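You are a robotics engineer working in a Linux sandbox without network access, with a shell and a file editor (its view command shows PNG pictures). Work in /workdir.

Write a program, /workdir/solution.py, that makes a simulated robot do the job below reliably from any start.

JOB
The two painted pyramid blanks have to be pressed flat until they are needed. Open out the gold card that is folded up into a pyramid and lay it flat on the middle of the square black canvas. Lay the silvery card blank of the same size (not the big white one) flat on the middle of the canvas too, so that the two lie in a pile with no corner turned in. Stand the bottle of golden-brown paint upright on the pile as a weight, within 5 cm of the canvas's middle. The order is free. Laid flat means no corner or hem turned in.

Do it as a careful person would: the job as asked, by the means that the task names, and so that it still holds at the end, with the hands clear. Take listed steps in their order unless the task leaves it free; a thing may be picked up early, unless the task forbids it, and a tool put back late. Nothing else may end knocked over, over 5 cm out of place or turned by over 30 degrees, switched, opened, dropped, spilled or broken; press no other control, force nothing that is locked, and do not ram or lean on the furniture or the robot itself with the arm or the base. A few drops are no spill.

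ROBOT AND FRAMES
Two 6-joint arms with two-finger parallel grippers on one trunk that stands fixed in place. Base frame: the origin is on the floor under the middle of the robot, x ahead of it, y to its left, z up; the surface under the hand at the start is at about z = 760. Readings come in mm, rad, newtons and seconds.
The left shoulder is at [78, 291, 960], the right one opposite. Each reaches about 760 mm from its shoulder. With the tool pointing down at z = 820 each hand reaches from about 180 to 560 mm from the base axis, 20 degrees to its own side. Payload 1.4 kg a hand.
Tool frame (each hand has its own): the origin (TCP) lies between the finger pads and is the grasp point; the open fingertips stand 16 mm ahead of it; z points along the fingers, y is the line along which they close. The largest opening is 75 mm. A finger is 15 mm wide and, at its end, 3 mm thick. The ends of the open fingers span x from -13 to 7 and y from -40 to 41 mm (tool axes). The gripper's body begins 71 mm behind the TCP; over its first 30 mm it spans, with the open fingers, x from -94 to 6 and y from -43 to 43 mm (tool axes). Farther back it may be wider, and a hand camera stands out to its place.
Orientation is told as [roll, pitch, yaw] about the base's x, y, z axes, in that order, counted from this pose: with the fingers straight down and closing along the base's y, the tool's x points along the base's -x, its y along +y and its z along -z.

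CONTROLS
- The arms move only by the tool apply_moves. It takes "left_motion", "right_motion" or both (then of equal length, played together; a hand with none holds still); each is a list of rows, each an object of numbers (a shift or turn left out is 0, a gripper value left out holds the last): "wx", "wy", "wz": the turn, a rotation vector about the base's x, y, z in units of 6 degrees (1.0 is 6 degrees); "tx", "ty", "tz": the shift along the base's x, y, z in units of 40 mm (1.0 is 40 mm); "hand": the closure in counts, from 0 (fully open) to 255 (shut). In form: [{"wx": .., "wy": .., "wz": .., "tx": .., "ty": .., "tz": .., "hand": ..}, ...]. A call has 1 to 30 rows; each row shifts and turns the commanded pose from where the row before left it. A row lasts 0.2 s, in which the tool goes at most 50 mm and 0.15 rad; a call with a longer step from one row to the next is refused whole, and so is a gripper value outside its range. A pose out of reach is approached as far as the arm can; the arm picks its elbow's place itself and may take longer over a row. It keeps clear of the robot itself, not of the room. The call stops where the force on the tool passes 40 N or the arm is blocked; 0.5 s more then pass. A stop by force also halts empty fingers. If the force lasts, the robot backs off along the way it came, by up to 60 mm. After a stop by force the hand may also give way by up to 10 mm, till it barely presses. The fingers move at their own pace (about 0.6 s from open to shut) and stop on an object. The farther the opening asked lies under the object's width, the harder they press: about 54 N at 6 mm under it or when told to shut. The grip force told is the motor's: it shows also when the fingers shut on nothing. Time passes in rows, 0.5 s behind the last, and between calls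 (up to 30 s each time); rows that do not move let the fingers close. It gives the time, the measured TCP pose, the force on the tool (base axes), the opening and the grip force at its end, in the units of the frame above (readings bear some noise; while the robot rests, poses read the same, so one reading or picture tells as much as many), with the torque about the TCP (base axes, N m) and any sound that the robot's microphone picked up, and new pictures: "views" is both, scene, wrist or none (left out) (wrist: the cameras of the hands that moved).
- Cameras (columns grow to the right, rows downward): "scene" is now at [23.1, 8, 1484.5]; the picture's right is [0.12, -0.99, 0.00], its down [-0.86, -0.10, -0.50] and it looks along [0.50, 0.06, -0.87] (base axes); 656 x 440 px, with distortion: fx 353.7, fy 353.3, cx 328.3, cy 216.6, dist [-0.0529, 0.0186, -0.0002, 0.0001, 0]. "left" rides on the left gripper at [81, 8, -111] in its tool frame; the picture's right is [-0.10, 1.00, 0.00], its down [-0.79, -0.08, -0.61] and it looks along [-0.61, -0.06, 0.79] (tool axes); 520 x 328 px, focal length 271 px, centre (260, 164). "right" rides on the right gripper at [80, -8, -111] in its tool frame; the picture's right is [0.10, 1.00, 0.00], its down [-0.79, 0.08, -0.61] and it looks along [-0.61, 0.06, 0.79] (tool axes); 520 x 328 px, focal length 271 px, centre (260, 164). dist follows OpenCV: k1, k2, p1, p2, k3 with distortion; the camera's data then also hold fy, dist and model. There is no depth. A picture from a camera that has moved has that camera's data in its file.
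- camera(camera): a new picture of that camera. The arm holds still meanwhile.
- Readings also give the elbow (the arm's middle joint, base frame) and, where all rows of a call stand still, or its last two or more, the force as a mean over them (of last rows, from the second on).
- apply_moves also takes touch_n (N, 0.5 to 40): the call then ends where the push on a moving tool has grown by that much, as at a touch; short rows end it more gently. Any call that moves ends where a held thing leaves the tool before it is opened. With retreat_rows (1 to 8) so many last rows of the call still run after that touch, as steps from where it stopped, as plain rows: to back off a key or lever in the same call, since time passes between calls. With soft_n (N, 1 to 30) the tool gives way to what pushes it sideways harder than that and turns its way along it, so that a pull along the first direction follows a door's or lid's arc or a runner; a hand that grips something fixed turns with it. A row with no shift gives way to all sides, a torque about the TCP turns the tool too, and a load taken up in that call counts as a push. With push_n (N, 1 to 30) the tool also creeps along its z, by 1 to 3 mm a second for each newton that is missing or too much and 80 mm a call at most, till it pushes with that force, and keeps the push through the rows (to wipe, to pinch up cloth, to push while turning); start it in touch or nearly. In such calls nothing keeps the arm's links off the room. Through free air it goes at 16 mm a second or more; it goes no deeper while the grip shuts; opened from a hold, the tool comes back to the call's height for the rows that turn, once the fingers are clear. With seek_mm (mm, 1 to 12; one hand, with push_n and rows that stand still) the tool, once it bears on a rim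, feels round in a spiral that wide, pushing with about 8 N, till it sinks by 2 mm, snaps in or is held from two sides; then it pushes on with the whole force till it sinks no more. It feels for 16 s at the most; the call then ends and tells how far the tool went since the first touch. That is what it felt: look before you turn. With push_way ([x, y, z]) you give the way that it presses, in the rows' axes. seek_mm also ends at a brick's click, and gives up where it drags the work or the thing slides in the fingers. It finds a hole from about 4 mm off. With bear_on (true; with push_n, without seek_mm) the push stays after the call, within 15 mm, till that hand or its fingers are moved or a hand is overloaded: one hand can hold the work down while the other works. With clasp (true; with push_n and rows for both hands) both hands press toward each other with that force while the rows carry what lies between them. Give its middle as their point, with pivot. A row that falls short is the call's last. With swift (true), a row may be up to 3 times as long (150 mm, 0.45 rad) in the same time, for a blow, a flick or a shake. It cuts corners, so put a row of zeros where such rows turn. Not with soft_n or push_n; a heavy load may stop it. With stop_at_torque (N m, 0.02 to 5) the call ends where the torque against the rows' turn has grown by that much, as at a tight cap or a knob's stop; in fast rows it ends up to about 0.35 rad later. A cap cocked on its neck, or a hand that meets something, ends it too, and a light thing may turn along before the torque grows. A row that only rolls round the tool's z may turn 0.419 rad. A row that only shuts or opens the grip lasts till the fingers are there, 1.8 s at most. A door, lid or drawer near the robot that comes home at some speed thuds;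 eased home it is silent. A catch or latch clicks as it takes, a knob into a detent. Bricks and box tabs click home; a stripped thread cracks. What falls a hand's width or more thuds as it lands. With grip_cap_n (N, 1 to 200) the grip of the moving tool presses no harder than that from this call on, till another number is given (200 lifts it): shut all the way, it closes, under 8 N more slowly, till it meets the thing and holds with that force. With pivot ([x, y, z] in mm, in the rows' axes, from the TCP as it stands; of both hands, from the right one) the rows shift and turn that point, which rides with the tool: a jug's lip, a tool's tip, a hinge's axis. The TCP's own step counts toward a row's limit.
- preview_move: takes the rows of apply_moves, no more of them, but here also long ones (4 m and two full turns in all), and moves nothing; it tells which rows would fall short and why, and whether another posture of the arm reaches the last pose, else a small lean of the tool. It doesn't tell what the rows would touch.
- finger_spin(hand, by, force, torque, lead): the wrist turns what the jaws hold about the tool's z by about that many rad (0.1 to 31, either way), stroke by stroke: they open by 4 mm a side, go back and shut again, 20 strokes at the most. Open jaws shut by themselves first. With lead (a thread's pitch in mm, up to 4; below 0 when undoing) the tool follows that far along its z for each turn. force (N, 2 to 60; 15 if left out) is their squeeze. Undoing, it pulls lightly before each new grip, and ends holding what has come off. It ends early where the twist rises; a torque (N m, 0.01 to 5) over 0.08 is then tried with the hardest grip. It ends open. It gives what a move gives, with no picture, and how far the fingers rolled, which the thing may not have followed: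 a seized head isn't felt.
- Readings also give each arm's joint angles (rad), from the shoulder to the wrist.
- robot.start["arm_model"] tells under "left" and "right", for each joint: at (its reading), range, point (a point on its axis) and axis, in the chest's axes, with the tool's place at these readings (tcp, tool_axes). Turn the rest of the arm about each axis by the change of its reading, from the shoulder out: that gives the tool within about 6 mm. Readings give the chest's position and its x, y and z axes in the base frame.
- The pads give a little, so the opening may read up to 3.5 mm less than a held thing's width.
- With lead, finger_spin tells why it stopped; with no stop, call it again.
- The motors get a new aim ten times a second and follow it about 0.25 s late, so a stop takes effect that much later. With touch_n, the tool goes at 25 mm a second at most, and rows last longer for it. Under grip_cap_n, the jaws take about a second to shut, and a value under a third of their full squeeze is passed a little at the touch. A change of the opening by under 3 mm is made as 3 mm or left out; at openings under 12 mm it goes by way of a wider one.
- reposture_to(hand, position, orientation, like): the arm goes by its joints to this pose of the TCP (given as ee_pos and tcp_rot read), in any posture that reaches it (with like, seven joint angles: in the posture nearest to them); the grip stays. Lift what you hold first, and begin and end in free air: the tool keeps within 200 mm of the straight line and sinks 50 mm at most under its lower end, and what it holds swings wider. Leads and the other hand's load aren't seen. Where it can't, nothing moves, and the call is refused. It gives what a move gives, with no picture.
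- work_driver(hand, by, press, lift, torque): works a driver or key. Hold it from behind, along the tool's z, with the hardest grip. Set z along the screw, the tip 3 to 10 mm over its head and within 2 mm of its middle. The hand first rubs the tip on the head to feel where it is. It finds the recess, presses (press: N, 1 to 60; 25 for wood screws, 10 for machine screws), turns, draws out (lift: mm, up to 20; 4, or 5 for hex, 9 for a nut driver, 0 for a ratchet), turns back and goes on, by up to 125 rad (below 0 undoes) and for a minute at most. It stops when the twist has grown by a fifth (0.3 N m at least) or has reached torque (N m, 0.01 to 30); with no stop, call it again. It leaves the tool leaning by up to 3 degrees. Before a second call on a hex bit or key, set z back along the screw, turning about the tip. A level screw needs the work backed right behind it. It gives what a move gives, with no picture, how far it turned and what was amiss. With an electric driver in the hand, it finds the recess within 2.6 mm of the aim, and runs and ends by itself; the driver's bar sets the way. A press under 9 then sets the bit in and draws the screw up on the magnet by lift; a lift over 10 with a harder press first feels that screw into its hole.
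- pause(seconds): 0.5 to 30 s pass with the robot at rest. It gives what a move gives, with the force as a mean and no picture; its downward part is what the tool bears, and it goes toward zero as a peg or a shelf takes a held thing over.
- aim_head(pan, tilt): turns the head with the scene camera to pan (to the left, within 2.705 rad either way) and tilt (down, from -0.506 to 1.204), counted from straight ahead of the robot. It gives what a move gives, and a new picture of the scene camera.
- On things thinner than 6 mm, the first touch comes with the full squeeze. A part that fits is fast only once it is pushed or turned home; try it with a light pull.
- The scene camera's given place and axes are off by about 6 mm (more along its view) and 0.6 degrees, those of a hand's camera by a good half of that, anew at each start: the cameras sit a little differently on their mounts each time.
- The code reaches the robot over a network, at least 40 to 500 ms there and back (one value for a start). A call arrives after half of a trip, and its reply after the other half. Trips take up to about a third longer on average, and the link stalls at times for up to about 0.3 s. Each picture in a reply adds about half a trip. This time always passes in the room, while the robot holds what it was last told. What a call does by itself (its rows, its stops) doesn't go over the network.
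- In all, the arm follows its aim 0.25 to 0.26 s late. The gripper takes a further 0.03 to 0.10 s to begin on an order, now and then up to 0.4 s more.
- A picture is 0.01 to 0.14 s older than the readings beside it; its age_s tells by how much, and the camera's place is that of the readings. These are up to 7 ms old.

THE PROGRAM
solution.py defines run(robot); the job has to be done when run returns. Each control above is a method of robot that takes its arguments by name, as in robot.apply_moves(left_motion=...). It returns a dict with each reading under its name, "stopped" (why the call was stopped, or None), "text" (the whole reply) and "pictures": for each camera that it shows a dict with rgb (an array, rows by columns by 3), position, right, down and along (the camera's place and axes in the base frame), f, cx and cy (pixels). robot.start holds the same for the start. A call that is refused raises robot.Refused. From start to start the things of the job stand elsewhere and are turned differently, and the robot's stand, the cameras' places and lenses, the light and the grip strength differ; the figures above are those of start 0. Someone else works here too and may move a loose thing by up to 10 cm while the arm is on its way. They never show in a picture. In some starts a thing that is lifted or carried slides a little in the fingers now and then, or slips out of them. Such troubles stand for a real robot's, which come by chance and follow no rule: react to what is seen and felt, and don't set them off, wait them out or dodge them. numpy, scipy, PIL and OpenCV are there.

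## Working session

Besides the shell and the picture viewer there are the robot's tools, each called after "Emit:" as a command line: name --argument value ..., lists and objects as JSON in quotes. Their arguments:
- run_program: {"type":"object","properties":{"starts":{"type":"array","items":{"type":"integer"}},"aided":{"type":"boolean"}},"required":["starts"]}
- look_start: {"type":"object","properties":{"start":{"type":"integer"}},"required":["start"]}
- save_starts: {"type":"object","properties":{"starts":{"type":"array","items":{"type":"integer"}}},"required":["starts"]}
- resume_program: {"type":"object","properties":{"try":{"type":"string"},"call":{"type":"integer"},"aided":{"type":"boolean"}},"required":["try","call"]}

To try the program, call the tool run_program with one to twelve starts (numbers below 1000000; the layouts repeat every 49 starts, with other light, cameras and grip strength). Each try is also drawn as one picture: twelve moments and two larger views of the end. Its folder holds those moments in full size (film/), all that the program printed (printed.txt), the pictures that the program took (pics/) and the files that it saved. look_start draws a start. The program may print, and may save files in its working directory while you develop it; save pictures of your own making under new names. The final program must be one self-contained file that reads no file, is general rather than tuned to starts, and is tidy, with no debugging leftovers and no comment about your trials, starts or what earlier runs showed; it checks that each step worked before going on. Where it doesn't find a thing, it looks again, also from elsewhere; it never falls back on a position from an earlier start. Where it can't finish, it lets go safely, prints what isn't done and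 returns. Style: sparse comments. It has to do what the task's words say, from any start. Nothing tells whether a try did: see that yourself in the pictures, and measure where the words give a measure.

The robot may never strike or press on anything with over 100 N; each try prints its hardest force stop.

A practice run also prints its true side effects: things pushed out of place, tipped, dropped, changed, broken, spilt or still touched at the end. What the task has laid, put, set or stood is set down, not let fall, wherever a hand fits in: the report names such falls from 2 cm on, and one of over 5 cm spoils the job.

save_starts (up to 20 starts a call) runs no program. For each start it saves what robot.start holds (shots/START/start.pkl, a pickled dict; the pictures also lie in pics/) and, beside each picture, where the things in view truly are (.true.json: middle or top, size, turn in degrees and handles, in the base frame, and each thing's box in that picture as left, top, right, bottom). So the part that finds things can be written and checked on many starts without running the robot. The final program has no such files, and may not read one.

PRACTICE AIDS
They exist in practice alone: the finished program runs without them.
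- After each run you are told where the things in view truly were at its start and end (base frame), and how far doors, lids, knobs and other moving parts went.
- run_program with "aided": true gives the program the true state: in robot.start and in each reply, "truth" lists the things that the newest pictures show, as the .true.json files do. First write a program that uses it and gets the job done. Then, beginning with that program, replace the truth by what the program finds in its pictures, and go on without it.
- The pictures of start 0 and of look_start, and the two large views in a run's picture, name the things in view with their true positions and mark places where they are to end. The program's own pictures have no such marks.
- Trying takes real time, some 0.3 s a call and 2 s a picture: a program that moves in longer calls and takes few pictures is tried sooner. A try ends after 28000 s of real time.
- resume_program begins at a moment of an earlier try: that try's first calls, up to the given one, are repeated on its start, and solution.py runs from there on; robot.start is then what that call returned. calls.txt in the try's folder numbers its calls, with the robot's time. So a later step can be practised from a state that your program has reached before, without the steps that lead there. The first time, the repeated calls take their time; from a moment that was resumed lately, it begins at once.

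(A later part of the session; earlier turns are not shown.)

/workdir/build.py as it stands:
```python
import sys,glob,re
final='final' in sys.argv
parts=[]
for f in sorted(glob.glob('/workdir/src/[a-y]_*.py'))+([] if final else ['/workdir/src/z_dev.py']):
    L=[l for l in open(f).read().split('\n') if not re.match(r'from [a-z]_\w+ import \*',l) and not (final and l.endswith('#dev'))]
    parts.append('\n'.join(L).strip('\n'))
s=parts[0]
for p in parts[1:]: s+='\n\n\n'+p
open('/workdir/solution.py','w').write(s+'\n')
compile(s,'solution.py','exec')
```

```bash
cd /workdir && cat src/c_find.py
```

```text
from b_view import *

TABLE_Z = 760.0
CANVAS_Z = 776.0
CANVAS_HALF = 135.0
CARD_HALF = 108.0
APEX_OFFSET = 16.0
CREASE = CARD_HALF * np.sqrt(2)
PYRAMID_HEIGHT, OPEN_HEIGHT, FLAT_HEIGHT = 88.0, 62.0, 20.0
BOTTLE_RADIUS = 32.0
BOTTLE = ((32, 0, 32, 50), (32, 50, 29, 62), (29, 62, 19, 73), (18.5, 80, 18.5, 99))
CAP_Z = 91.0
STAND_FRONT, STAND_TOP = 170.0, 870.0
STAND = grid((0, STAND_FRONT), (-390, 390), [STAND_TOP])[[0, 1, 3, 2]]
TABLE_AREA = grid(np.arange(200, 900, 6.0), np.arange(-520, 520, 6.0))
MATCH = []  #dev


def spokes(poses, degrees, radius, z):
    """Points round each pose's (x, y) at the given angles."""
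    turn = np.radians(degrees)
    x, y = poses[:, :1] + radius * np.cos(turn), poses[:, 1:2] + radius * np.sin(turn)
    return np.stack(np.broadcast_arrays(x, y, z), -1)


def blank_shape(poses, base):
    """A blank's three faces; a pose is x, y, the way to its notch and the height of its apex."""
    height = np.clip(poses[:, 3:], 0, PYRAMID_HEIGHT)
    radius = np.sqrt(CREASE ** 2 - height ** 2)
    spread = 2 * np.degrees(np.arcsin(CARD_HALF / radius))
    corners = spokes(poses, poses[:, 2:3] + 180 + spread * [-1.5, -0.5, 0.5, 1.5], radius, base)
    apex = np.c_[poses[:, :2], base + height][:, None].repeat(3, 1)
    return np.stack([apex, corners[:, :3], corners[:, 1:]], 2)


def on_blank(pose, points):
    """How far inside a blank's outline the points lie; negative outside."""
    faces = blank_shape(pose[None], 0.0)[0, ..., :2]
    outline = np.float32(np.r_[faces[0, :2], faces[:, 2]])
    return np.array([cv2.pointPolygonTest(outline, (x, y), True) for x, y in points[:, :2].tolist()])


def canvas_shape(poses):
    rim = poses[:, 2:3] + [45, 135, 225, 315]
    return np.stack([spokes(poses, rim, CANVAS_HALF * np.sqrt(2), z) for z in (TABLE_Z, CANVAS_Z)], 1)


def bottle_shape(feet, axes, eye):
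    """Outlines of the bottle's round parts (radius and height of foot and top) as the eye sees them."""
    way, origin = ((feet - eye)[:, None] @ axes)[:, 0], np.zeros((len(feet), 2))
    away, distance = np.degrees(np.arctan2(way[:, 1:2], way[:, :1])), np.hypot(way[:, :1], way[:, 1:2])
    faces, shares = [], np.linspace(-1, 1, 8)
    for wide, low, narrow, high in BOTTLE:
        slope = (-(way[:, 2:] + low) * (wide - narrow) / (high - low) - wide) / distance
        edge = np.degrees(np.arccos(np.clip(slope, -0.7, 0.7)))
        far, near = away + edge * shares, away + 180 - (180 - edge) * shares
        top = spokes(origin, np.where(way[:, 2:] + high < 0, far, near), narrow, high)
        foot = spokes(origin, np.where(way[:, 2:] + low < 0, near, far), wide, low)
        faces.append(np.concatenate([top, foot[:, ::-1]], 1))
    return np.stack(faces, 1) @ axes.swapaxes(1, 2)[:, None] + feet[:, None, None]


def bottle_frames(poses, base):
    """The middle of a resting bottle's foot, and its axes; a pose is x, y and its lean about x and y."""
    axes = rot(np.radians(np.c_[poses[:, 2:], np.zeros(len(poses))]))
    rims = np.reshape(BOTTLE, (-1, 2))
    drop = np.c_[np.linalg.norm(axes[:, :2, 2], axis=1), -axes[:, 2, 2]] @ rims.T
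    return np.c_[poses[:, :2], base + drop.max(1)], axes


def sides(faces):
    """Sides of convex pixel polygons, with their outward normals and lengths."""
    along = np.roll(faces, -1, 2) - faces
    length = np.linalg.norm(along, axis=-1, keepdims=True) + 1e-6
    normal = along[..., ::-1] * np.float32([1, -1]) / length
    return along, normal * np.sign((normal * faces * length).sum((2, 3), keepdims=True)), length


def covered(pixels, faces):
    normal = sides(faces)[1]
    offset = (normal * faces).sum(-1).reshape(len(faces), -1, 1)
    depth = normal.reshape(len(faces), -1, 2) @ pixels.swapaxes(1, 2) - offset
    return (depth.reshape(*faces.shape[:3], -1) < 0).all(2).any(1)


def outline_match(view, image, faces, gap, hidden=None):
    """How clearly some layer of the image is lighter inside the shapes' outlines than outside, from -1 to 1."""
    faces = np.float32(view.project(faces))
    along, normal, length = (part[:, :, :, None] for part in sides(faces))
    count = max(2, int((16 if gap > 2 else 32) / faces.shape[2]))
    points = faces[:, :, :, None] + along * np.float32(np.arange(count) + 0.5)[:, None] / count
    inner, outer = ((points + way * gap * normal).reshape(len(faces), -1, 2) for way in (-1, 1))
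    weight = length.repeat(count, 3).reshape(len(faces), -1) * ~covered(outer, faces)
    whole = weight.sum(1)
    weight = weight * (abs(outer / view.centre - 1).max(-1) < 0.98)
    if hidden is not None:
        weight = weight * (1 - np.maximum(sample(hidden, outer), sample(hidden, inner)))
    step = np.tanh(np.atleast_3d(sample(image, inner) - sample(image, outer)).max(-1))
    return ((step * weight).sum(1) + 0.3 * (whole - weight.sum(1))) / whole


def best_fit(match, poses, jitter, least=-np.inf, gaps=(6, 5, 4, 3, 2.5, 2, 1.5, 1.5)):
    """Refines the most promising poses; gives the best, or None if it matches too little."""
    random = np.random.default_rng(0)
    for i, gap in enumerate(gaps):
        scores = np.concatenate([match(part, gap) for part in np.array_split(poses, len(poses) // 1000 + 1)])
        order = np.argsort(-scores)
        kept = poses[order[:max(10, 200 >> i)]]
        trials = kept.repeat(1000 // len(kept), 0)
        poses = np.r_[kept, trials + random.normal(size=trials.shape) * jitter * 0.68 ** i]
    MATCH.append(scores.max())  #dev
    return kept[0] if scores.max() > least else None


def scatter(view, likely, z, near, reach, count, *ranges):
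    """Random poses whose middles show where the picture is likely, within reach of near if that is given."""
    spots = TABLE_AREA if near is None else near[:2] + grid(*[np.arange(-reach, reach, 4.0)] * 2)
    good = sample(np.float32(likely), view.project(np.c_[spots, np.full(len(spots), z)])) > 0.5
    spots = spots[good] if good.any() else spots
    random = np.random.default_rng(1)
    return np.column_stack([spots[random.integers(len(spots), size=count)]]
                           + [random.uniform(low, high, count) for low, high in ranges])


def find_canvas(view, last=None):
    """The canvas's x, y and turn, or None."""
    red, green = view.channel(RED), view.channel(GREEN)
    black = -np.clip(np.maximum((red - 80) / 30, (red - green - 15) / 20), 0, 2.5)
    hidden = np.maximum(view.mask(STAND), (green > 110) & (green > 0.8 * red))

    def match(poses, gap):
        moved = 0 if last is None else np.linalg.norm(poses[:, :2] - last[:2], axis=1)
        return outline_match(view, black, canvas_shape(poses), gap, hidden) - np.minimum(moved / 1500, 0.05)

    poses = scatter(view, cv2.dilate(black, np.ones((91, 91))) > -0.5, CANVAS_Z, None, 0, 30000, (0, 90))
    return best_fit(match, np.r_[poses, around(last, (8, 8, 3))], (6, 6, 3), 0.42)


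def around(pose, spread, count=3000):
    """Random poses near one that is known, if any is."""
    if pose is None:
        return np.empty((0, len(spread)))
    return np.random.default_rng(5).normal(pose, spread, (count, len(spread)))


def find_gold(view, base, hidden, last=None):
    """The gold blank's pose, or None."""
    gold = np.minimum(view.channel(GREEN - BLUE, 1.0), np.maximum(view.channel(GREEN - 0.6 * RED, 1.0), 0)) / 18
    image = gold + np.clip((view.channel(GREEN) - 110) / 120, 0, 0.4)

    def match(poses, gap):
        closed_again = last is not None and last[3] < OPEN_HEIGHT and poses[:, 3] > OPEN_HEIGHT
        return outline_match(view, image, blank_shape(poses, base), gap, hidden) - 0.15 * closed_again

    poses = scatter(view, cv2.dilate(gold, np.ones((9, 9))) > 0.5, base + 40, None, 0, 30000, (0, 360), (0, 100))
    pose = best_fit(match, np.r_[poses, around(last, (20, 20, 8, 25))], (6, 6, 4, 6), 0.4)
    return pose if pose is None else np.r_[pose[:3], np.clip(pose[3], 0, PYRAMID_HEIGHT)]


def seam_darkness(view, pose, az, base):
    """How much darker than both its sides the pyramid's ridge towards az is."""
    shares = np.linspace(0.5, 0.9, 12)[:, None, None]
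    ridge = at_height(pose, base + pose[3]) + shares * (125 * heading(az) - pose[3] * UP)
    light = sample(view.channel(GREEN), view.project(ridge + np.linspace(-21, 21, 15)[:, None] * heading(az + 90)))
    return np.median(np.minimum(light[:, :4].max(1), light[:, -4:].max(1)) - light[:, 4:-4].min(1))


def find_silver(view, base, hidden, gold, last=None):
    """The silver blank's pose, or None; where its notch is covered, it is taken to point as it last did."""
    light, hidden = view.channel(GREEN) / 50, np.maximum(hidden, view.mask(blank_shape(gold[None], base)))

    def match(poses, gap):
        score = outline_match(view, light, blank_shape(poses, base), gap, hidden)
        if last is not None:
            score += np.interp(np.linalg.norm(poses[:, :2] - last[:2], axis=1), (15, 200), (0.1, 0.04))
            score -= np.interp(abs(wrap(poses[:, 2] - last[2])), (30, 70), (0, 0.06))
        return score

    poses = scatter(view, view.channel(GREEN - 0.6 * RED) > 0, base, gold, 170, 35000, (0, 360), (0, 0))
    return best_fit(match, np.r_[poses, around(last, (15, 15, 6, 0))], (6, 6, 3, 0), 0.45)


def bottleness(view):
    """The bottle is darker than the cards and dishes, and less red than the table."""
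    red, green = view.channel(RED), view.channel(GREEN)
    return np.dstack([-red / 50, np.minimum((green + 8) / (red + 8), 0.75) / 0.3])


def bottle_match(view, base):
    """A measure of how well poses fit the bottle with a black cap and golden-brown paint."""
    image, colours = bottleness(view), cv2.GaussianBlur(view.rgb, (0, 0), 1.2)

    def match(poses, gap):
        feet, axes = bottle_frames(poses, base)
        cap, paint = (sample(colours, view.project(feet + z * axes[..., 2] + up * UP)) for z, up in ((92, 6), (48, 0)))
        flaws = np.clip(cap[:, 0] / 60 - 1, 0, 1) + np.clip(4 * paint[:, 2] / (paint[:, 1] + 5) - 2.8, 0, 1)
        return outline_match(view, image, bottle_shape(feet, axes, view.origin), gap) - flaws / 2

    return match


def find_bottle(view, base, near=None):
    """The upright bottle's pose, or None."""
    poses = scatter(view, view.channel(RED) < 80, base + 92, near, 40, 15000, (0, 0), (0, 0))
    return best_fit(bottle_match(view, base), poses, (4, 4, 0, 0), 0.55, (4, 3, 2.5, 2, 1.5, 1.5))


def find_fallen_bottle(view, near):
    """The pose of the bottle where it lies on the table, level or with its cap down, or None."""
    red, green, blue = map(view.channel, (RED, GREEN, BLUE))
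    brown = (green > 0.45 * red) & (green < 0.9 * red) & (blue < 0.75 * green)
    x, y, way, lean = scatter(view, brown, TABLE_Z + 33, near, 420, 40000, (0, 2 * np.pi), (86, 108)).T
    poses = np.c_[x - 35 * np.sin(way), y + 35 * np.cos(way), lean * np.cos(way), lean * np.sin(way)]
    match = bottle_match(view, TABLE_Z)

    def lying(poses, gap):
        return match(poses, gap) - np.maximum(abs(np.hypot(*poses[:, 2:].T) - 98) - 8, 0) / 50

    return best_fit(lying, poses, (5, 5, 5, 5), 0.58, (4, 4, 3, 3, 2.5, 2, 1.5, 1.5))


def moved(faces, pivot, moves):
    """The faces under each move: a shift, and a turn in degrees about the pivot."""
    turned = (faces - pivot).reshape(-1, 3) @ rot(np.radians(moves[:, 3:])).swapaxes(1, 2)
    return (turned + pivot + moves[:, None, :3]).reshape(-1, *faces.shape)


def cards_shift(view, faces, pivot, fingers):
    """How far a point of the cards shows from where it is expected in a hand's picture, or None."""
    image, hidden, spread = view.channel(GREEN) / 50, view.mask(fingers), np.array([20, 20, 10, 3, 3, 4])

    def match(moves, gap):
        score = outline_match(view, image, moved(faces, pivot, moves), gap, hidden)
        return score - 0.05 * ((moves / spread) ** 2).mean(1)

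    move = best_fit(match, around(0, spread, 15000), (6, 6, 5, 2, 2, 2), 0.33, (14, 11, 8, 6, 5, 4, 3, 2.5, 2))
    return None if move is None else move[:3]


def cap_shift(view, cap, axes, doubt):
    """How far the bottle's cap shows from where it is expected in a hand's picture, or None."""
    black, paint = -np.log(view.channel(RED) + 15) / 0.7, bottleness(view)
    faces = bottle_shape(cap[None] - CAP_Z * axes[:, 2], axes[None], view.origin)[0]
    upright = axes[2, 2] > 0.5
    spread, share = np.array([doubt, doubt, doubt if upright else 2.5, 3, 3, 3]), upright / 2

    def match(moves, gap):
        bottle = moved(faces, cap, moves)
        by_cap, by_all = outline_match(view, black, bottle[:, -1:], gap), outline_match(view, paint, bottle, gap)
        return share * by_cap + (1 - share) * by_all - 0.02 * ((moves / spread) ** 2).mean(1)

    move = best_fit(match, around(0, spread, 6000), (4, 4, 4, 2, 2, 2), 0.39 + share / 8, (10, 7, 5, 4, 3, 2, 1.5, 1.5))
    return None if move is None else move[:3]


class Scene:
    """What a picture of the head's camera shows; a thing that is not found is None."""

    def __init__(self, picture, last=None, refuted=None):
        self.view = view = View(picture)
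        self.canvas = find_canvas(view, last and last.canvas)
        self.gold = self.silver = self.bottle = None
        if self.canvas is None:
            return
        self.middle, self.base = at_height(self.canvas, CANVAS_Z), TABLE_Z + 3
        self.place_bottle(refuted)
        hidden = view.mask(STAND, *self.bottle_faces, margin=2)
        self.gold = find_gold(view, self.base, hidden, last and last.gold)
        if self.gold is not None and self.surface(self.gold) > TABLE_Z:
            self.base = CANVAS_Z + 3
            self.gold = find_gold(view, self.base, hidden, self.gold)
        if self.gold is not None:
            self.silver = find_silver(view, self.base, hidden, self.gold, last and last.silver)
        if self.silver is not None and self.gold[3] > PYRAMID_HEIGHT - 3:
            self.gold[2] = self.seam(last)

    def place_bottle(self, refuted):
        """Finds the bottle's foot and axes; it lies on its side if it only seems to stand at the refuted place."""
        view, base, self.bottle_faces = self.view, TABLE_Z, []
        pose = find_bottle(view, base)
        self.fallen = pose is None or (refuted is not None and flat_distance(pose, refuted) < 12)
        if self.fallen:
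            pose = find_fallen_bottle(view, self.middle)
        elif self.surface(pose) > TABLE_Z:
            base, pose = CANVAS_Z + 2, find_bottle(view, CANVAS_Z + 2, pose)
        if pose is not None:
            feet, axes = bottle_frames(pose[None], base)
            self.bottle, self.bottle_axes, self.bottle_faces = feet[0], axes[0], bottle_shape(feet, axes, view.origin)

    def cap(self):
        return self.bottle + CAP_Z * self.bottle_axes[:, 2]

    def seam(self, last):
        """The way to the open ridge of the closed pyramid, whose outline does not tell it."""
        ridges = self.gold[2] + np.array([0, 120, 240])
        if last is not None:
            return min(ridges, key=lambda az: abs(wrap(az - self.silver[2] - last.gold[2] + last.silver[2])))
        darkness = [seam_darkness(self.view, self.gold, az, self.base) for az in ridges]
        facing = azimuth(self.view.origin[:2] - self.gold[:2])
        return ridges[np.argmax(darkness - abs(wrap(ridges - facing)) / 8)]

    def miss(self, blank):
        """The way from a blank's middle, which lies between its apex and its centre of area, to the canvas's."""
        return at_height(self.middle - at_height(blank, 0) + APEX_OFFSET * heading(blank[2]), 0)

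    def pile(self):
        return blank_shape(np.array([self.gold, self.silver]), self.base).reshape(6, 3, 3)

    def missing(self):
        things = {"canvas": self.canvas, "gold card": self.gold, "silver card": self.silver, "bottle": self.bottle}
        return [name for name, pose in things.items() if pose is None]

    def on_canvas(self, points):
        """How far inside the canvas's rim the points lie; negative outside."""
        local = (points[..., :2] - self.canvas[:2]) @ rot_z(self.canvas[2])[:2, :2]
        return CANVAS_HALF - abs(local).max(-1)

    def surface(self, point):
        return CANVAS_Z if self.on_canvas(point) > 0 else TABLE_Z

    def on_silver(self, x, y):
        """A point of the silver blank, with x towards its notch."""
        point = at_height(self.silver, 0) + rot_z(self.silver[2]) @ [x, y, 0]
        return at_height(point, self.surface(point) + 1)

    def on_gold(self, az, radius):
        """A point of the gold blank; az counts from its notch."""
        height = self.gold[3] * max(1 - radius / CARD_HALF, 0)
        return at_height(self.gold, self.base + height) + radius * heading(self.gold[2] + az)

    @cached_property
    def free_map(self):
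        view = self.view
        busy = np.zeros(view.rgb.shape[:2], np.uint8)
        for weights in (GREEN, RED / 2):
            busy |= cv2.morphologyEx(view.channel(weights, 1.0), cv2.MORPH_GRADIENT, np.ones((3, 3))) > 22
        busy = busy * (1 - view.mask(canvas_shape(self.canvas[None]), self.bottle_faces, self.pile(), margin=5))
        spots = grid(np.arange(0, 1100, 5.0), np.arange(-800, 800, 5.0), [TABLE_Z]).reshape(220, 320, 3)
        taken = (sample(busy, view.project(spots)) > 0.5) & (spots[..., 0] > 250)
        return 5 * cv2.distanceTransform(np.uint8(~taken), cv2.DIST_L2, 5)

    def free_space(self, points):
        """Distance over the table to the nearest thing that is no part of the job."""
        return sample(self.free_map, (points[..., 1::-1] + [800, 0]) / 5)
```

```bash
cd /workdir && python build.py && ls tools && cat tools/logs.sh tools/mont.py tools/rec.py tools/exp.py && ls runs | tail -15
```

```text
balls.py
bots.py
brief.py
calib.py
crops.py
ed.py
exp.py
last.py
layouts.py
logs.sh
mont.py
pieces.py
rec.py
tcap.py
tfind.py
tover.py
tpile.py
tplan.py
tpnp.py
treach.py
tscene.py
#!/bin/bash
# usage: logs.sh runprefix [grep pattern]
for d in /workdir/runs/$1*; do echo "== $(basename $d)"; grep -E "${2:-.}" $d/log.txt | cut -c1-${3:-220}; done
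import sys, cv2, numpy as np
def mont(files, out, cols=3, scale=1.0, labels=None):
    ims=[]
    for i,f in enumerate(files):
        im=cv2.imread(f) if isinstance(f,str) else f
        im=cv2.resize(im,None,fx=scale,fy=scale,interpolation=cv2.INTER_CUBIC if scale>1 else cv2.INTER_AREA)
        lab=labels[i] if labels else (f[-30:] if isinstance(f,str) else str(i))
        cv2.putText(im,lab,(3,14),0,0.45,(0,0,0),3);cv2.putText(im,lab,(3,14),0,0.45,(0,255,255),1)
        ims.append(im)
    h=max(i.shape[0] for i in ims);w=max(i.shape[1] for i in ims)
    rows=(len(ims)+cols-1)//cols
    M=np.zeros((rows*h,cols*w,3),np.uint8)
    for i,im in enumerate(ims):
        M[i//cols*h:i//cols*h+im.shape[0],i%cols*w:i%cols*w+im.shape[1]]=im
    cv2.imwrite(out,M)
if __name__=='__main__':
    mont(sys.argv[4:],sys.argv[1],int(sys.argv[2]),float(sys.argv[3]))
import sys,glob,pickle,cv2,numpy as np,re
sys.path.insert(0,'/workdir/tools')
from mont import mont
def load(pattern,tags,cam):
    out=[]
    for r in sorted(glob.glob('/workdir/runs/'+pattern+'*')):
        try: R=pickle.load(open(r+'/rec.pkl','rb'))
        except Exception: continue
        for tag,P,T,rep in R:
            if re.fullmatch(tags,tag) and cam in P:
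                p=dict(P[cam]);p['rgb']=cv2.imdecode(p['rgb'],1);out.append((r.split('/')[-1],tag,p,T,rep))
    return out
if __name__=='__main__':
    # pattern tags cam cols scale [x0 y0 x1 y1]
    D=load(*sys.argv[1:4]);box=list(map(int,sys.argv[6:10]))
    ims=[d[2]['rgb'][:,:,::-1].copy() for d in D]
    if box: ims=[i[box[1]:box[3],box[0]:box[2]] for i in ims]
    mont(ims,'/workdir/view/a.png',int(sys.argv[4]),float(sys.argv[5]),[d[0].replace('start','')+' '+d[1] for d in D])
import sys,subprocess
# python tools/exp.py file.py  -> dev build + appended experiment
subprocess.run(['python','/workdir/build.py'])
open('/workdir/solution.py','a').write('\n'+open(sys.argv[1]).read())
058_start110
058_start123
058_start131
058_start143
058_start98
059_start186
059_start187
059_start188
059_start189
059_start190
059_start191
059_start192
059_start193
059_start194
059_start195
```

Emit:
run_program --starts '[244,293,342,391]' --aided true

```text
start 244: the program ran to its end; ended at 276 s after 120 calls; force stops 0; side effects: none; picture: runs/060_start244/film.png
truly, at the start (base frame, mm): folded gold pyramid middle [625.0, 260.0, 792.0], its own corners [[532.0, 179.0, 767.0], [539.0, 172.0, 767.0], [747.0, 227.0, 762.0], [599.0, 384.0, 762.0]], 73% lying open; middle of the canvas top [447.0, -100.0, 775.0], turned -15.0 degrees; top silver blank middle [590.0, 220.0, 764.0], its own corners [[759.0, 194.0, 764.0], [649.0, 381.0, 761.0], [461.0, 268.0, 767.0], [565.0, 82.0, 766.0]], 100% lying open; gold paint bottle middle [736.0, -203.0, 807.0], turned 180.0 degrees; black canvas panel middle [447.0, -100.0, 768.0], turned -15.0 degrees; big white pyramid blank middle [303.0, 353.0, 761.0], its own corners [[93.0, 367.0, 762.0], [231.0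, 138.0, 761.0], [474.0, 313.0, 764.0], [320.0, 525.0, 765.0]], 100% lying open
truly, at the end (base frame, mm): folded gold pyramid middle [496.0, -88.0, 796.0], its own corners [[420.0, 63.0, 774.0], [380.0, -127.0, 904.0], [524.0, -222.0, 777.0], [616.0, -27.0, 783.0]], 100% lying open; middle of the canvas top [447.0, -100.0, 775.0], turned -15.0 degrees; top silver blank middle [394.0, -146.0, 835.0], its own corners [[480.0, -183.0, 985.0], [491.0, -138.0, 776.0], [282.0, -71.0, 779.0], [420.0, -234.0, 776.0]], 44% lying open; gold paint bottle middle [736.0, -203.0, 807.0], turned 180.0 degrees; big white pyramid blank middle [303.0, 353.0, 761.0], its own corners [[93.0, 367.0, 762.0], [231.0, 138.0, 761.0], [474.0, 313.0, 764.0], [320.0, 525.0, 765.0]], 100% lying open; dish of white glue middle [64.0, 523.0, 774.0], turned 135.0 degrees
truly, parts that move: dial turns from 0 (shut) to 355 (open) degrees: 0 at the start, 0 to 0 on the way, 0 at the end
Trouble: the cards are not where they were
Trouble: the cards are not where they were
Trouble: the cards are not where they were
Trouble: the cards are not where they were
Trouble: the cards are not where they were
Trouble: the cards are not where they were
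Trouble: the cards are not where they were
Trouble: the cards are not where they were
Not done: the silver card is not on the canvas's middle; the bottle does not stand on the canvas's middle

start 293: the program ran to its end; ended at 280 s after 174 calls; force stops 0; side effects: none; picture: runs/060_start293/film.png
truly, at the start (base frame, mm): folded gold pyramid middle [625.0, 260.0, 792.0], its own corners [[532.0, 179.0, 767.0], [539.0, 172.0, 767.0], [747.0, 227.0, 762.0], [599.0, 384.0, 762.0]], 73% lying open; middle of the canvas top [447.0, -100.0, 775.0], turned -15.0 degrees; top silver blank middle [590.0, 220.0, 764.0], its own corners [[759.0, 194.0, 764.0], [649.0, 381.0, 761.0], [461.0, 268.0, 767.0], [565.0, 82.0, 766.0]], 100% lying open; gold paint bottle middle [736.0, -203.0, 807.0], turned 180.0 degrees; black canvas panel middle [447.0, -100.0, 768.0], turned -15.0 degrees; big white pyramid blank middle [303.0, 353.0, 761.0], its own corners [[93.0, 367.0, 762.0], [231.0, 138.0, 761.0], [474.0, 313.0, 764.0], [320.0, 525.0, 765.0]], 100% lying open
truly, at the end (base frame, mm): folded gold pyramid middle [453.0, -102.0, 777.0], its own corners [[303.0, -177.0, 777.0], [501.0, -263.0, 778.0], [586.0, -66.0, 781.0], [389.0, 20.0, 781.0]], 100% lying open; middle of the canvas top [447.0, -100.0, 775.0], turned -15.0 degrees; top silver blank middle [448.0, -109.0, 777.0], its own corners [[617.0, -80.0, 777.0], [454.0, 63.0, 778.0], [311.0, -104.0, 778.0], [468.0, -248.0, 779.0]], 100% lying open; gold paint bottle middle [448.0, -109.0, 824.0], turned -162.0 degrees; big white pyramid blank middle [303.0, 353.0, 761.0], its own corners [[93.0, 367.0, 762.0], [231.0, 138.0, 761.0], [474.0, 313.0, 764.0], [320.0, 525.0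, 765.0]], 100% lying open; dish of white glue middle [64.0, 523.0, 774.0], turned 135.0 degrees; gold paint cap middle [448.0, -109.0, 866.0], turned -162.0 degrees
truly, parts that move: dial turns from 0 (shut) to 355 (open) degrees: 0 at the start, 0 to 0 on the way, 0 at the end
Trouble: a pose is out of reach
Done.

start 342: the program ran to its end; ended at 405 s after 222 calls; force stops 0; side effects: silver blank on the floor; picture: runs/060_start342/film.png
truly, at the start (base frame, mm): folded gold pyramid middle [625.0, 260.0, 792.0], its own corners [[532.0, 179.0, 767.0], [539.0, 172.0, 767.0], [747.0, 227.0, 762.0], [599.0, 384.0, 762.0]], 73% lying open; middle of the canvas top [447.0, -100.0, 775.0], turned -15.0 degrees; top silver blank middle [590.0, 220.0, 764.0], its own corners [[759.0, 194.0, 764.0], [649.0, 381.0, 761.0], [461.0, 268.0, 767.0], [565.0, 82.0, 766.0]], 100% lying open; gold paint bottle middle [736.0, -203.0, 807.0], turned 180.0 degrees; black canvas panel middle [447.0, -100.0, 768.0], turned -15.0 degrees; big white pyramid blank middle [303.0, 353.0, 761.0], its own corners [[93.0, 367.0, 762.0], [231.0, 138.0, 761.0], [474.0, 313.0, 764.0], [320.0, 525.0, 765.0]], 100% lying open
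truly, at the end (base frame, mm): folded gold pyramid middle [553.0, -83.0, 779.0], its own corners [[385.0, -77.0, 784.0], [519.0, -247.0, 781.0], [687.0, -114.0, 784.0], [554.0, 55.0, 780.0]], 100% lying open; middle of the canvas top [445.0, -107.0, 775.0], turned -16.0 degrees; top silver blank middle [319.0, -353.0, 18.0], its own corners [[408.0, -504.0, 0.0], [327.0, -375.0, 146.0], [193.0, -285.0, 1.0], [406.0, -280.0, 0.0]], 84% lying open; gold paint bottle middle [736.0, -203.0, 807.0], turned 180.0 degrees; big white pyramid blank middle [303.0, 353.0, 761.0], its own corners [[93.0, 367.0, 762.0], [231.0, 138.0, 761.0], [474.0, 313.0, 764.0], [320.0, 525.0, 765.0]], 100% lying open; strip of clear tape middle [-70.0, 527.0, 809.0], its own corners [[-45.0, 542.0, 808.0], [-59.0, 554.0, 808.0], [-96.0, 512.0, 810.0], [-81.0, 499.0, 810.0]], 100% lying open; strip of clear tape middle [-93.0, 549.0, 809.0], its own corners [[-64.0, 562.0, 807.0], [-77.0, 576.0, 807.0], [-121.0, 536.0, 810.0], [-109.0, 522.0, 810.0]], 100% lying open; strip of clear tape middle [-115.0, 572.0, 810.0], its own corners [[-90.0, 585.0, 808.0], [-104.0, 598.0, 808.0], [-140.0, 559.0, 810.0], [-126.0, 546.0, 810.0]], 100% lying open; tape rail middle [-117.0, 548.0, 785.0], turned 135.0 degrees; strip of clear tape middle [-138.0, 595.0, 809.0], its own corners [[-109.0, 605.0, 807.0], [-121.0, 620.0, 807.0], [-166.0, 584.0, 810.0], [-154.0, 569.0, 810.0]], 100% lying open
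truly, parts that move: dial turns from 0 (shut) to 355 (open) degrees: 0 at the start, 0 to 0 on the way, 0 at the end
Trouble: not found: silver card
Trouble: not found: silver card
Trouble: not found: silver card
Trouble: not found: silver card
Trouble: not found: silver card
Trouble: not found: silver card
Trouble: not found: silver card
Trouble: not found: silver card
Trouble: not found: silver card
Trouble: not found: silver card
Not done: the gold card is not on the canvas's middle; the bottle does not stand on the canvas's middle

start 391: the program ran to its end; ended at 330 s after 176 calls; force stops 0; side effects: none; picture: runs/060_start391/film.png
truly, at the start (base frame, mm): folded gold pyramid middle [625.0, 260.0, 792.0], its own corners [[532.0, 179.0, 767.0], [539.0, 172.0, 767.0], [747.0, 227.0, 762.0], [599.0, 384.0, 762.0]], 73% lying open; middle of the canvas top [447.0, -100.0, 775.0], turned -15.0 degrees; top silver blank middle [590.0, 220.0, 764.0], its own corners [[759.0, 194.0, 764.0], [649.0, 381.0, 761.0], [461.0, 268.0, 767.0], [565.0, 82.0, 766.0]], 100% lying open; gold paint bottle middle [736.0, -203.0, 807.0], turned 180.0 degrees; black canvas panel middle [447.0, -100.0, 768.0], turned -15.0 degrees; big white pyramid blank middle [303.0, 353.0, 761.0], its own corners [[93.0, 367.0, 762.0], [231.0, 138.0, 761.0], [474.0, 313.0, 764.0], [320.0, 525.0, 765.0]], 100% lying open
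truly, at the end (base frame, mm): folded gold pyramid middle [567.0, -152.0, 788.0], its own corners [[557.0, 15.0, 786.0], [412.0, -136.0, 853.0], [544.0, -286.0, 772.0], [703.0, -141.0, 762.0]], 100% lying open; middle of the canvas top [447.0, -100.0, 775.0], turned -15.0 degrees; top silver blank middle [400.0, -150.0, 825.0], its own corners [[500.0, -220.0, 949.0], [516.0, -130.0, 776.0], [315.0, -43.0, 782.0], [361.0, -251.0, 777.0]], 71% lying open; gold paint bottle middle [736.0, -203.0, 807.0], turned 180.0 degrees; big white pyramid blank middle [303.0, 353.0, 761.0], its own corners [[93.0, 367.0, 762.0], [231.0, 138.0, 761.0], [474.0, 313.0, 764.0], [320.0, 525.0, 765.0]], 100% lying open; strip of clear tape middle [-70.0, 527.0, 809.0], its own corners [[-45.0, 542.0, 808.0], [-59.0, 554.0, 808.0], [-96.0, 512.0, 810.0], [-81.0, 499.0, 810.0]], 100% lying open; strip of clear tape middle [-93.0, 549.0, 809.0], its own corners [[-64.0, 562.0, 807.0], [-77.0, 576.0, 807.0], [-121.0, 536.0, 810.0], [-109.0, 522.0, 810.0]], 100% lying open; strip of clear tape middle [-115.0, 572.0, 810.0], its own corners [[-90.0, 585.0, 808.0], [-104.0, 598.0, 808.0], [-140.0, 559.0, 810.0], [-126.0, 546.0, 810.0]], 100% lying open; tape rail middle [-117.0, 548.0, 785.0], turned 135.0 degrees; strip of clear tape middle [-138.0, 595.0, 809.0], its own corners [[-109.0, 605.0, 807.0], [-121.0, 620.0, 807.0], [-166.0, 584.0, 810.0], [-154.0, 569.0, 810.0]], 100% lying open
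truly, parts that move: dial turns from 0 (shut) to 355 (open) degrees: 0 at the start, 0 to 0 on the way, 0 at the end
Trouble: not found: silver card
Trouble: not found: gold card, silver card
Trouble: not found: silver card
Trouble: not found: silver card
Trouble: not found: gold card, silver card
Trouble: not found: gold card, silver card
Trouble: not found: silver card
Trouble: not found: gold card, silver card
Trouble: not found: silver card
Trouble: not found: silver card
Not done: the gold card is not on the canvas's middle; the bottle does not stand on the canvas's middle
```

```bash
cd /workdir && bash tools/logs.sh 060 'LOOK|TRUE|room|Trouble|slid|pin |carried|STOP|gold shift' 200 | head -150
```

```text
== 060_start244
[3] LOOK can [ 444. -108.   75.] sil [164, 332, 30, 0] gold [182, 365, 222, 88] bot [293, -105, 760] [0.93 0.87 0.78 0.74]
    TRUE can [ 447 -100] sil [163 331] c350 az 30 top 7 open 1.0 gold [181 363] c402 az -137 top 91 open 0.73 w [303 353] bot [ 289 -103] z 0.0 tilt 0
room [0. 0. 0.] az 57 bottle gap 127 [75. 61. 51. 49. 49. 51.] {'slant': 42, 'strain': 0, 'stand': 15, 'clutter': -1, 'beside': 22}
carried 1.4
[45] LOOK can [ 444. -107.   76.] sil [30, 22, 13, 0] gold [73, 122, 215, 82] bot [292, -106, 760] [0.68 0.87 0.75 0.73]
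    TRUE can [ 447 -100] sil [23 24] c18 az 13 top 45 open 1.0 gold [ 73 128] c143 az -146 top 94 open 0.81 w [303 353] bot [ 289 -103] z 0.0 tilt 0
[51] LOOK can [ 444. -109.   75.] sil [13, 4, 13, 0] gold [71, 122, 215, 81] bot [292, -104, 760] [0.76 0.86 0.76 0.74]
    TRUE can [ 447 -100] sil [9 4] c13 az 13 top 20 open 1.0 gold [ 71 127] c141 az -146 top 93 open 0.8 w [303 353] bot [ 289 -103] z 0.0 tilt 0
gold shift left stance -20 30 [-4. -8. 12.] spot [ 86. 133.] cost [0. 0.] 0.43
[61] LOOK can [ 444. -108.   75.] sil [12, 2, 13, 0] gold [61, 135, 203, 31] bot [292, -105, 760] [0.75 0.87 0.87 0.85]
    TRUE can [ 447 -100] sil [9 2] c13 az 13 top 20 open 1.0 gold [ 59 138] c162 az -158 top 43 open 1.0 w [303 353] bot [ 289 -103] z 0.0 tilt 0
pin [-62. -32.   1.] 28
gold shift right stance 40 40 [ 2. 13. 12.] spot [-64. -57.] cost [82. 36.] 0.62
gold shift left stance -40 40 [-3. -2. 18.] spot [ 57. 105.] cost [23.  4.] 0.56
slid [ -79. -143.    0.] [ -69. -140.    5.]
[85] LOOK can [ 444. -108.   75.] sil None gold [26, 22, 155, 16] bot [293, -105, 760] [0.77 0.86 0.56 0.56 0.43]
    TRUE can [ 447 -100] sil [-67 -30] c70 az -3 top 225 open 0.44 gold [26 21] c50 az 151 top 144 open 1.0 w [303 353] bot [ 289 -103] z 0.0 tilt 0
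[88] LOOK can [ 444. -107.   75.] sil [73, -26, -4, 0] gold [26, 22, 155, 16] bot [292, -105, 760] [0.76 0.86 0.55 0.55 0.46]
    TRUE can [ 447 -100] sil [-67 -30] c70 az -3 top 225 open 0.44 gold [26 21] c50 az 151 top 144 open 1.0 w [303 353] bot [ 289 -103] z 0.0 tilt 0
pin [-3. 35.  1.] 22
gold shift right stance -20 40 None spot [-9. 60.] cost [836.  15.] 0.27
Trouble: the cards are not where they were
[92] LOOK can [ 444. -108.   75.] sil [75, -30, -7, 0] gold [26, 22, 155, 15] bot [292, -105, 760] [0.77 0.87 0.56 0.56 0.46]
    TRUE can [ 447 -100] sil [-67 -30] c70 az -3 top 225 open 0.44 gold [26 21] c50 az 151 top 144 open 1.0 w [303 353] bot [ 289 -103] z 0.0 tilt 0
pin [-5. 44.  1.] 20
gold shift right stance 40 40 None spot [-15.  21.] cost [809.  36.] 0.3
Trouble: the cards are not where they were
[96] LOOK can [ 444. -108.   75.] sil [77, -32, -5, 0] gold [26, 23, 155, 16] bot [293, -105, 760] [0.77 0.87 0.55 0.56 0.46]
    TRUE can [ 447 -100] sil [-67 -30] c70 az -3 top 225 open 0.44 gold [26 21] c50 az 151 top 144 open 1.0 w [303 353] bot [ 289 -103] z 0.0 tilt 0
pin [-5. 40.  1.] 20
gold shift right stance 0 40 None spot [ -27. -119.] cost [54. 40.] 0.26
Trouble: the cards are not where they were
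[100] LOOK can [ 444. -108.   75.] sil [76, -31, -7, 0] gold [27, 22, 155, 16] bot [293, -105, 760] [0.77 0.87 0.56 0.56 0.46]
    TRUE can [ 447 -100] sil [-67 -30] c70 az -3 top 225 open 0.44 gold [26 21] c50 az 151 top 144 open 1.0 w [303 353] bot [ 289 -103] z 0.0 tilt 0
pin [-4. 43.  1.] 20
gold shift right stance -20 40 None spot [-9. 68.] cost [831.  62.] 0.27
Trouble: the cards are not where they were
[104] LOOK can [ 444. -108.   75.] sil [77, -31, -6, 0] gold [27, 23, 155, 16] bot [292, -105, 760] [0.77 0.87 0.56 0.56 0.46]
    TRUE can [ 447 -100] sil [-67 -30] c70 az -3 top 225 open 0.44 gold [26 21] c50 az 151 top 144 open 1.0 w [303 353] bot [ 289 -103] z 0.0 tilt 0
pin [-5. 34.  1.] 20
gold shift right stance 90 30 None spot [ -29. -117.] cost [58. 42.] 0.13
Trouble: the cards are not where they were
[108] LOOK can [ 444. -108.   75.] sil [78, -31, -6, 0] gold [26, 22, 155, 14] bot [292, -105, 760] [0.77 0.87 0.56 0.56 0.46]
    TRUE can [ 447 -100] sil [-67 -30] c70 az -3 top 225 open 0.44 gold [26 21] c50 az 151 top 144 open 1.0 w [303 353] bot [ 289 -103] z 0.0 tilt 0
pin [-4. 41.  1.] 20
gold shift right stance -20 40 None spot [-9. 66.] cost [766.  87.] 0.27
Trouble: the cards are not where they were
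[112] LOOK can [ 444. -108.   75.] sil [77, -31, -6, 0] gold [27, 22, 155, 16] bot [293, -105, 760] [0.77 0.87 0.56 0.56 0.46]
    TRUE can [ 447 -100] sil [-67 -30] c70 az -3 top 225 open 0.44 gold [26 21] c50 az 151 top 144 open 1.0 w [303 353] bot [ 289 -103] z 0.0 tilt 0
pin [-4. 42.  1.] 20
gold shift right stance 20 40 None spot [ -29. -117.] cost [57. 42.] 0.25
Trouble: the cards are not where they were
[116] LOOK can [ 444. -108.   75.] sil [76, -32, -6, 0] gold [26, 22, 155, 15] bot [293, -105, 760] [0.77 0.86 0.55 0.55 0.46]
    TRUE can [ 447 -100] sil [-67 -30] c70 az -3 top 225 open 0.44 gold [26 21] c50 az 151 top 144 open 1.0 w [303 353] bot [ 289 -103] z 0.0 tilt 0
pin [-6. 33.  1.] 20
gold shift right stance 20 40 None spot [ -29. -117.] cost [61. 42.] 0.23
Trouble: the cards are not where they were
[120] LOOK can [ 444. -108.   75.] sil [77, -31, -6, 0] gold [26, 21, 155, 13] bot [293, -105, 760] [0.77 0.87 0.55 0.55 0.46]
    TRUE can [ 447 -100] sil [-67 -30] c70 az -3 top 225 open 0.44 gold [26 21] c50 az 151 top 144 open 1.0 w [303 353] bot [ 289 -103] z 0.0 tilt 0
== 060_start293
[3] LOOK can [ 435. -103.   76.] sil [158, 330, 31, 0] gold [176, 360, 223, 88] bot [290, -100, 760] [0.89 0.88 0.77 0.74]
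    TRUE can [ 447 -100] sil [163 331] c350 az 30 top 7 open 1.0 gold [181 363] c402 az -137 top 91 open 0.73 w [303 353] bot [ 289 -103] z 0.0 tilt 0
room [10.  0.  0.] az 58 bottle gap 118 [76. 60. 52. 52. 53. 55.] {'slant': 36, 'strain': 0, 'stand': 15, 'clutter': -8, 'beside': 27}
Trouble: a pose is out of reach
[53] LOOK can [ 435. -103.   76.] sil [176, 336, 34, 0] gold [176, 361, 223, 88] bot [289, -100, 760] [0.89 0.88 0.77 0.8 ]
    TRUE can [ 447 -100] sil [183 338] c365 az 34 top 5 open 1.0 gold [181 363] c402 az -137 top 91 open 0.73 w [303 353] bot [ 289 -103] z 0.0 tilt 0
room [0. 0. 0.] az 61 bottle gap 99 [79. 81. 83. 85. 88. 89.] {'slant': 52, 'strain': 0, 'stand': 125, 'clutter': -49, 'beside': 32}
carried 1.6
[94] LOOK can [ 435. -103.   76.] sil [23, 30, 47, 0] gold [13, 77, 603, 88] bot [290, -99, 760] [0.68 0.88 0.67 0.63 0.78]
    TRUE can [ 447 -100] sil [22 29] c12 az 45 top 54 open 1.0 gold [19 72] c72 az -114 top 101 open 0.8 w [303 353] bot [ 289 -103] z 0.0 tilt 0
[100] LOOK can [ 435. -103.   76.] sil [7, 11, 46, 0] gold [1, 60, 243, 88] bot [290, -100, 760] [0.79 0.88 0.67 0.66 0.77]
    TRUE can [ 447 -100] sil [ 9 10] c9 az 46 top 19 open 1.0 gold [ 6 55] c54 az -114 top 101 open 0.78 w [303 353] bot [ 289 -103] z 0.0 tilt 0
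gold shift left stance -20 30 [ 10. -12.   9.] spot [ 9. 76.] cost [0. 0.] 0.69
[113] LOOK can [ 435. -103.   76.] sil [8, 8, 45, 0] gold [-16, 31, 245, 32] bot [289, -100, 760] [0.76 0.88 0.87 0.87 0.71]
    TRUE can [ 447 -100] sil [11  4] c12 az 46 top 21 open 1.0 gold [-16  29] c46 az -115 top 48 open 1.0 w [303 353] bot [ 289 -103] z 0.0 tilt 0
pin [-26. -71.   1.] 28
gold shift right stance 20 30 [12. -2.  6.] spot [-26. -71.] cost [6. 0.] 0.69
gold shift left stance -20 30 [18. -9.  5.] spot [35. 92.] cost [0. 0.] 0.59
slid [  6. -49.   0.] [  7. -49.   1.]
[137] LOOK can [ 435. -103.   76.] sil [10, 12, 49, 0] gold [-6, -11, 247, 33] bot [289, -100, 760] [0.86 0.88 0.86 0.86 0.68]
    TRUE can [ 447 -100] sil [13 11] c6 az 49 top 21 open 1.0 gold [ -5 -14] c4 az -113 top 48 open 1.0 w [303 353] bot [ 289 -103] z 0.0 tilt 0
gold shift left stance -20 30 [ 11. -13.  11.] spot [-9. 68.] cost [4. 4.] 0.67
[174] LOOK can [ 435. -103.   76.] sil [15, 10, 48, 0] gold [-3, -19, 246, 9] bot [0, -7, 778] [0.84 0.72 0.72 0.81 0.81 0.67]
    TRUE can [ 447 -100] sil [17  8] c9 az 49 top 19 open 1.0 gold [ -3 -22] c6 az -113 top 21 open 1.0 w [303 353] bot [ 1 -9] z 17.0 tilt 0
== 060_start342
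[3] LOOK can [ 455. -114.   76.] sil [162, 336, 31, 0] gold [181, 371, 583, 87] bot [300, -104, 760] [0.9  0.88 0.77 0.75]
    TRUE can [ 447 -100] sil [163 331] c350 az 30 top 7 open 1.0 gold [181 363] c402 az -137 top 91 open 0.73 w [303 353] bot [ 289 -103] z 0.0 tilt 0
room [0. 0. 0.] az 58 bottle gap 127 [76. 68. 60. 50. 46. 45.] {'slant': 43, 'strain': 0, 'stand': 16, 'clutter': -10, 'beside': 24}
carried 1.4
[43] LOOK can [ 455. -116.   75.] sil [24, 29, 9, 0] gold [66, 108, 577, 85] bot [300, -103, 760] [0.71 0.88 0.53 0.53 0.77]
    TRUE can [ 447 -100] sil [26 26] c22 az 8 top 41 open 1.0 gold [ 73 103] c123 az -140 top 96 open 0.81 w [303 353] bot [ 289 -103] z 0.0 tilt 0
[49] LOOK can [ 453. -114.   75.] sil [16, 1, 9, 0] gold [67, 108, 579, 86] bot [302, -104, 760] [0.74 0.88 0.53 0.5  0.78]
    TRUE can [ 447 -100] sil [18 -1] c6 az 8 top 20 open 1.0 gold [ 78 107] c127 az -139 top 94 open 0.79 w [303 353] bot [ 289 -103] z 0.0 tilt 0
gold shift left stance -20 30 [ 13.   8. -25.] spot [ 81. 120.] cost [0. 0.] 0.33
[67] LOOK can [ 452. -123.   73.] sil [33, -32, 356, 0] gold [56, 101, 581, 11] bot [302, -95, 760] [0.62 0.88 0.71 0.74 0.82]
    TRUE can [ 445 -108] sil [ 36 -36] c35 az -5 top 20 open 1.0 gold [ 61 101] c136 az -141 top 30 open 1.0 w [303 353] bot [291 -95] z 0.0 tilt 0
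pin [-36. -91.   1.] 37
gold shift right stance 65 40 [-12.   8.   8.] spot [-36. -91.] cost [64.  6.] 0.58
gold shift left stance -40 40 [-5.  2.  6.] spot [64. 62.] cost [6. 4.] 0.62
slid [ -51. -143.    0.] [ -37. -134.    6.]
[92] LOOK can [ 451. -121.   74.] sil None gold [8, -19, 237, 13] bot [303, -97, 760] [0.75 0.88 0.79 0.85 0.43]
    TRUE can [ 445 -107] sil [ -13 -195] c169 az -11 top 25 open 0.49 gold [  6 -22] c17 az -124 top 32 open 1.0 w [303 353] bot [291 -96] z 0.0 tilt 0
[95] LOOK can [ 448. -120.   74.] sil [-16, -201, 7, 0] gold [8, -20, 237, 12] bot [301, -97, 760] [0.75 0.87 0.79 0.84 0.46]
    TRUE can [ 445 -107] sil [ -13 -195] c169 az -11 top 25 open 0.49 gold [  6 -22] c17 az -124 top 32 open 1.0 w [303 353] bot [291 -96] z 0.0 tilt 0
gold shift right stance 20 30 [ 5. 24. -1.] spot [  -2. -118.] cost [0. 0.] 0.42
slid [ 32. 203.   0.] [ 33. 202.   1.]
[110] LOOK can [ 453. -124.   74.] sil [45, 10, 17, 0] gold [34, 120, 248, 12] bot [301, -95, 760] [0.72 0.88 0.79 0.81 0.63]
    TRUE can [ 445 -107] sil [46  2] c24 az 18 top 45 open 1.0 gold [ 38 119] c145 az -114 top 40 open 1.0 w [303 353] bot [291 -96] z 0.0 tilt 0
pin [  2. -70.   1.] 43
gold shift right stance 65 30 [-7. 10.  3.] spot [  2. -70.] cost [10.  2.] 0.56
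gold shift left stance -40 40 [-8. -1. 10.] spot [52. 97.] cost [4. 4.] 0.57
slid [ -10. -130.    0.] [  -4. -125.    5.]
[135] LOOK can [ 453. -122.   74.] sil None gold [93, 15, 219, 0] bot [302, -96, 760] [0.71 0.88 0.85 0.87 0.34]
    TRUE can [ 445 -107] sil [-142 -285] c276 az -67 top -614 open 0.84 gold [91 11] c111 az -142 top 27 open 1.0 w [303 353] bot [291 -96] z 0.0 tilt 0
[138] LOOK can [ 448. -121.   73.] sil None gold [93, 14, 219, 4] bot [300, -96, 760] [0.7  0.88 0.85 0.87 0.33]
    TRUE can [ 445 -107] sil [-142 -285] c276 az -67 top -614 open 0.84 gold [91 11] c111 az -142 top 27 open 1.0 w [303 353] bot [291 -96] z 0.0 tilt 0
[141] LOOK can [ 456. -121.   74.] sil None gold [93, 14, 219, 4] bot [303, -97, 760] [0.73 0.87 0.84 0.88 0.35]
    TRUE can [ 445 -107] sil [-142 -285] c276 az -67 top -614 open 0.84 gold [91 11] c111 az -142 top 27 open 1.0 w [303 353] bot [291 -96] z 0.0 tilt 0
Trouble: not found: silver card
[144] LOOK can [ 452. -122.   74.] sil None gold [93, 14, 219, 3] bot [301, -96, 760] [0.71 0.88 0.85 0.88 0.34]
    TRUE can [ 445 -107] sil [-142 -285] c276 az -67 top -614 open 0.84 gold [91 11] c111 az -142 top 27 open 1.0 w [303 353] bot [291 -96] z 0.0 tilt 0
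[147] LOOK can [ 449. -121.   74.] sil None gold [92, 13, 219, 5] bot [299, -97, 760] [0.7  0.88 0.85 0.87 0.34]
    TRUE can [ 445 -107] sil [-142 -285] c276 az -67 top -614 open 0.84 gold [91 11] c111 az -142 top 27 open 1.0 w [303 353] bot [291 -96] z 0.0 tilt 0
[150] LOOK can [ 457. -121.   74.] sil None gold [93, 14, 219, 4] bot [302, -97, 760] [0.73 0.87 0.84 0.88 0.34]
    TRUE can [ 445 -107] sil [-142 -285] c276 az -67 top -614 open 0.84 gold [91 11] c111 az -142 top 27 open 1.0 w [303 353] bot [291 -96] z 0.0 tilt 0
Trouble: not found: silver card
[153] LOOK can [ 453. -122.   74.] sil None gold [93, 14, 219, 5] bot [301, -96, 760] [0.71 0.88 0.85 0.88 0.34]
    TRUE can [ 445 -107] sil [-142 -285] c276 az -67 top -614 open 0.84 gold [91 11] c111 az -142 top 27 open 1.0 w [303 353] bot [291 -96] z 0.0 tilt 0
[156] LOOK can [ 449. -121.   74.] sil None gold [92, 14, 219, 3] bot [300, -97, 760] [0.7  0.88 0.85 0.87 0.34]
    TRUE can [ 445 -107] sil [-142 -285] c276 az -67 top -614 open 0.84 gold [91 11] c111 az -142 top 27 open 1.0 w [303 353] bot [291 -96] z 0.0 tilt 0
[159] LOOK can [ 456. -121.   74.] sil None gold [93, 14, 219, 4] bot [303, -97, 760] [0.73 0.87 0.84 0.88 0.34]
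    TRUE can [ 445 -107] sil [-142 -285] c276 az -67 top -614 open 0.84 gold [91 11] c111 az -142 top 27 open 1.0 w [303 353] bot [291 -96] z 0.0 tilt 0
Trouble: not found: silver card
[162] LOOK can [ 453. -122.   74.] sil None gold [93, 14, 219, 0] bot [301, -96, 760] [0.71 0.88 0.85 0.88 0.34]
    TRUE can [ 445 -107] sil [-142 -285] c276 az -67 top -614 open 0.84 gold [91 11] c111 az -142 top 27 open 1.0 w [303 353] bot [291 -96] z 0.0 tilt 0
[165] LOOK can [ 449. -121.   74.] sil None gold [92, 14, 219, 2] bot [299, -97, 760] [0.7  0.88 0.85 0.87 0.34]
    TRUE can [ 445 -107] sil [-142 -285] c276 az -67 top -614 open 0.84 gold [91 11] c111 az -142 top 27 open 1.0 w [303 353] bot [291 -96] z 0.0 tilt 0
[168] LOOK can [ 455. -121.   74.] sil None gold [94, 13, 219, 4] bot [303, -97, 760] [0.73 0.87 0.84 0.88 0.34]
    TRUE can [ 445 -107] sil [-142 -285] c276 az -67 top -614 open 0.84 gold [91 11] c111 az -142 top 27 open 1.0 w [303 353] bot [291 -96] z 0.0 tilt 0
Trouble: not found: silver card
[171] LOOK can [ 452. -122.   74.] sil None gold [94, 15, 219, 3] bot [302, -96, 760] [0.71 0.88 0.85 0.88 0.34]
    TRUE can [ 445 -107] sil [-142 -285] c276 az -67 top -614 open 0.84 gold [91 11] c111 az -142 top 27 open 1.0 w [303 353] bot [291 -96] z 0.0 tilt 0
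[174] LOOK can [ 448. -121.   74.] sil None gold [93, 14, 219, 3] bot [301, -97, 760] [0.71 0.88 0.84 0.87 0.34]
    TRUE can [ 445 -107] sil [-142 -285] c276 az -67 top -614 open 0.84 gold [91 11] c111 az -142 top 27 open 1.0 w [303 353] bot [291 -96] z 0.0 tilt 0
[177] LOOK can [ 456. -121.   74.] sil None gold [94, 14, 219, 4] bot [303, -97, 760] [0.73 0.87 0.84 0.87 0.33]
    TRUE can [ 445 -107] sil [-142 -285] c276 az -67 top -614 open 0.84 gold [91 11] c111 az -142 top 27 open 1.0 w [303 353] bot [291 -96] z 0.0 tilt 0
Trouble: not found: silver card
[180] LOOK can [ 453. -122.   74.] sil None gold [93, 14, 219, 3] bot [301, -96, 760] [0.71 0.88 0.85 0.88 0.34]
    TRUE can [ 445 -107] sil [-142 -285] c276 az -67 top -614 open 0.84 gold [91 11] c111 az -142 top 27 open 1.0 w [303 353] bot [291 -96] z 0.0 tilt 0
```

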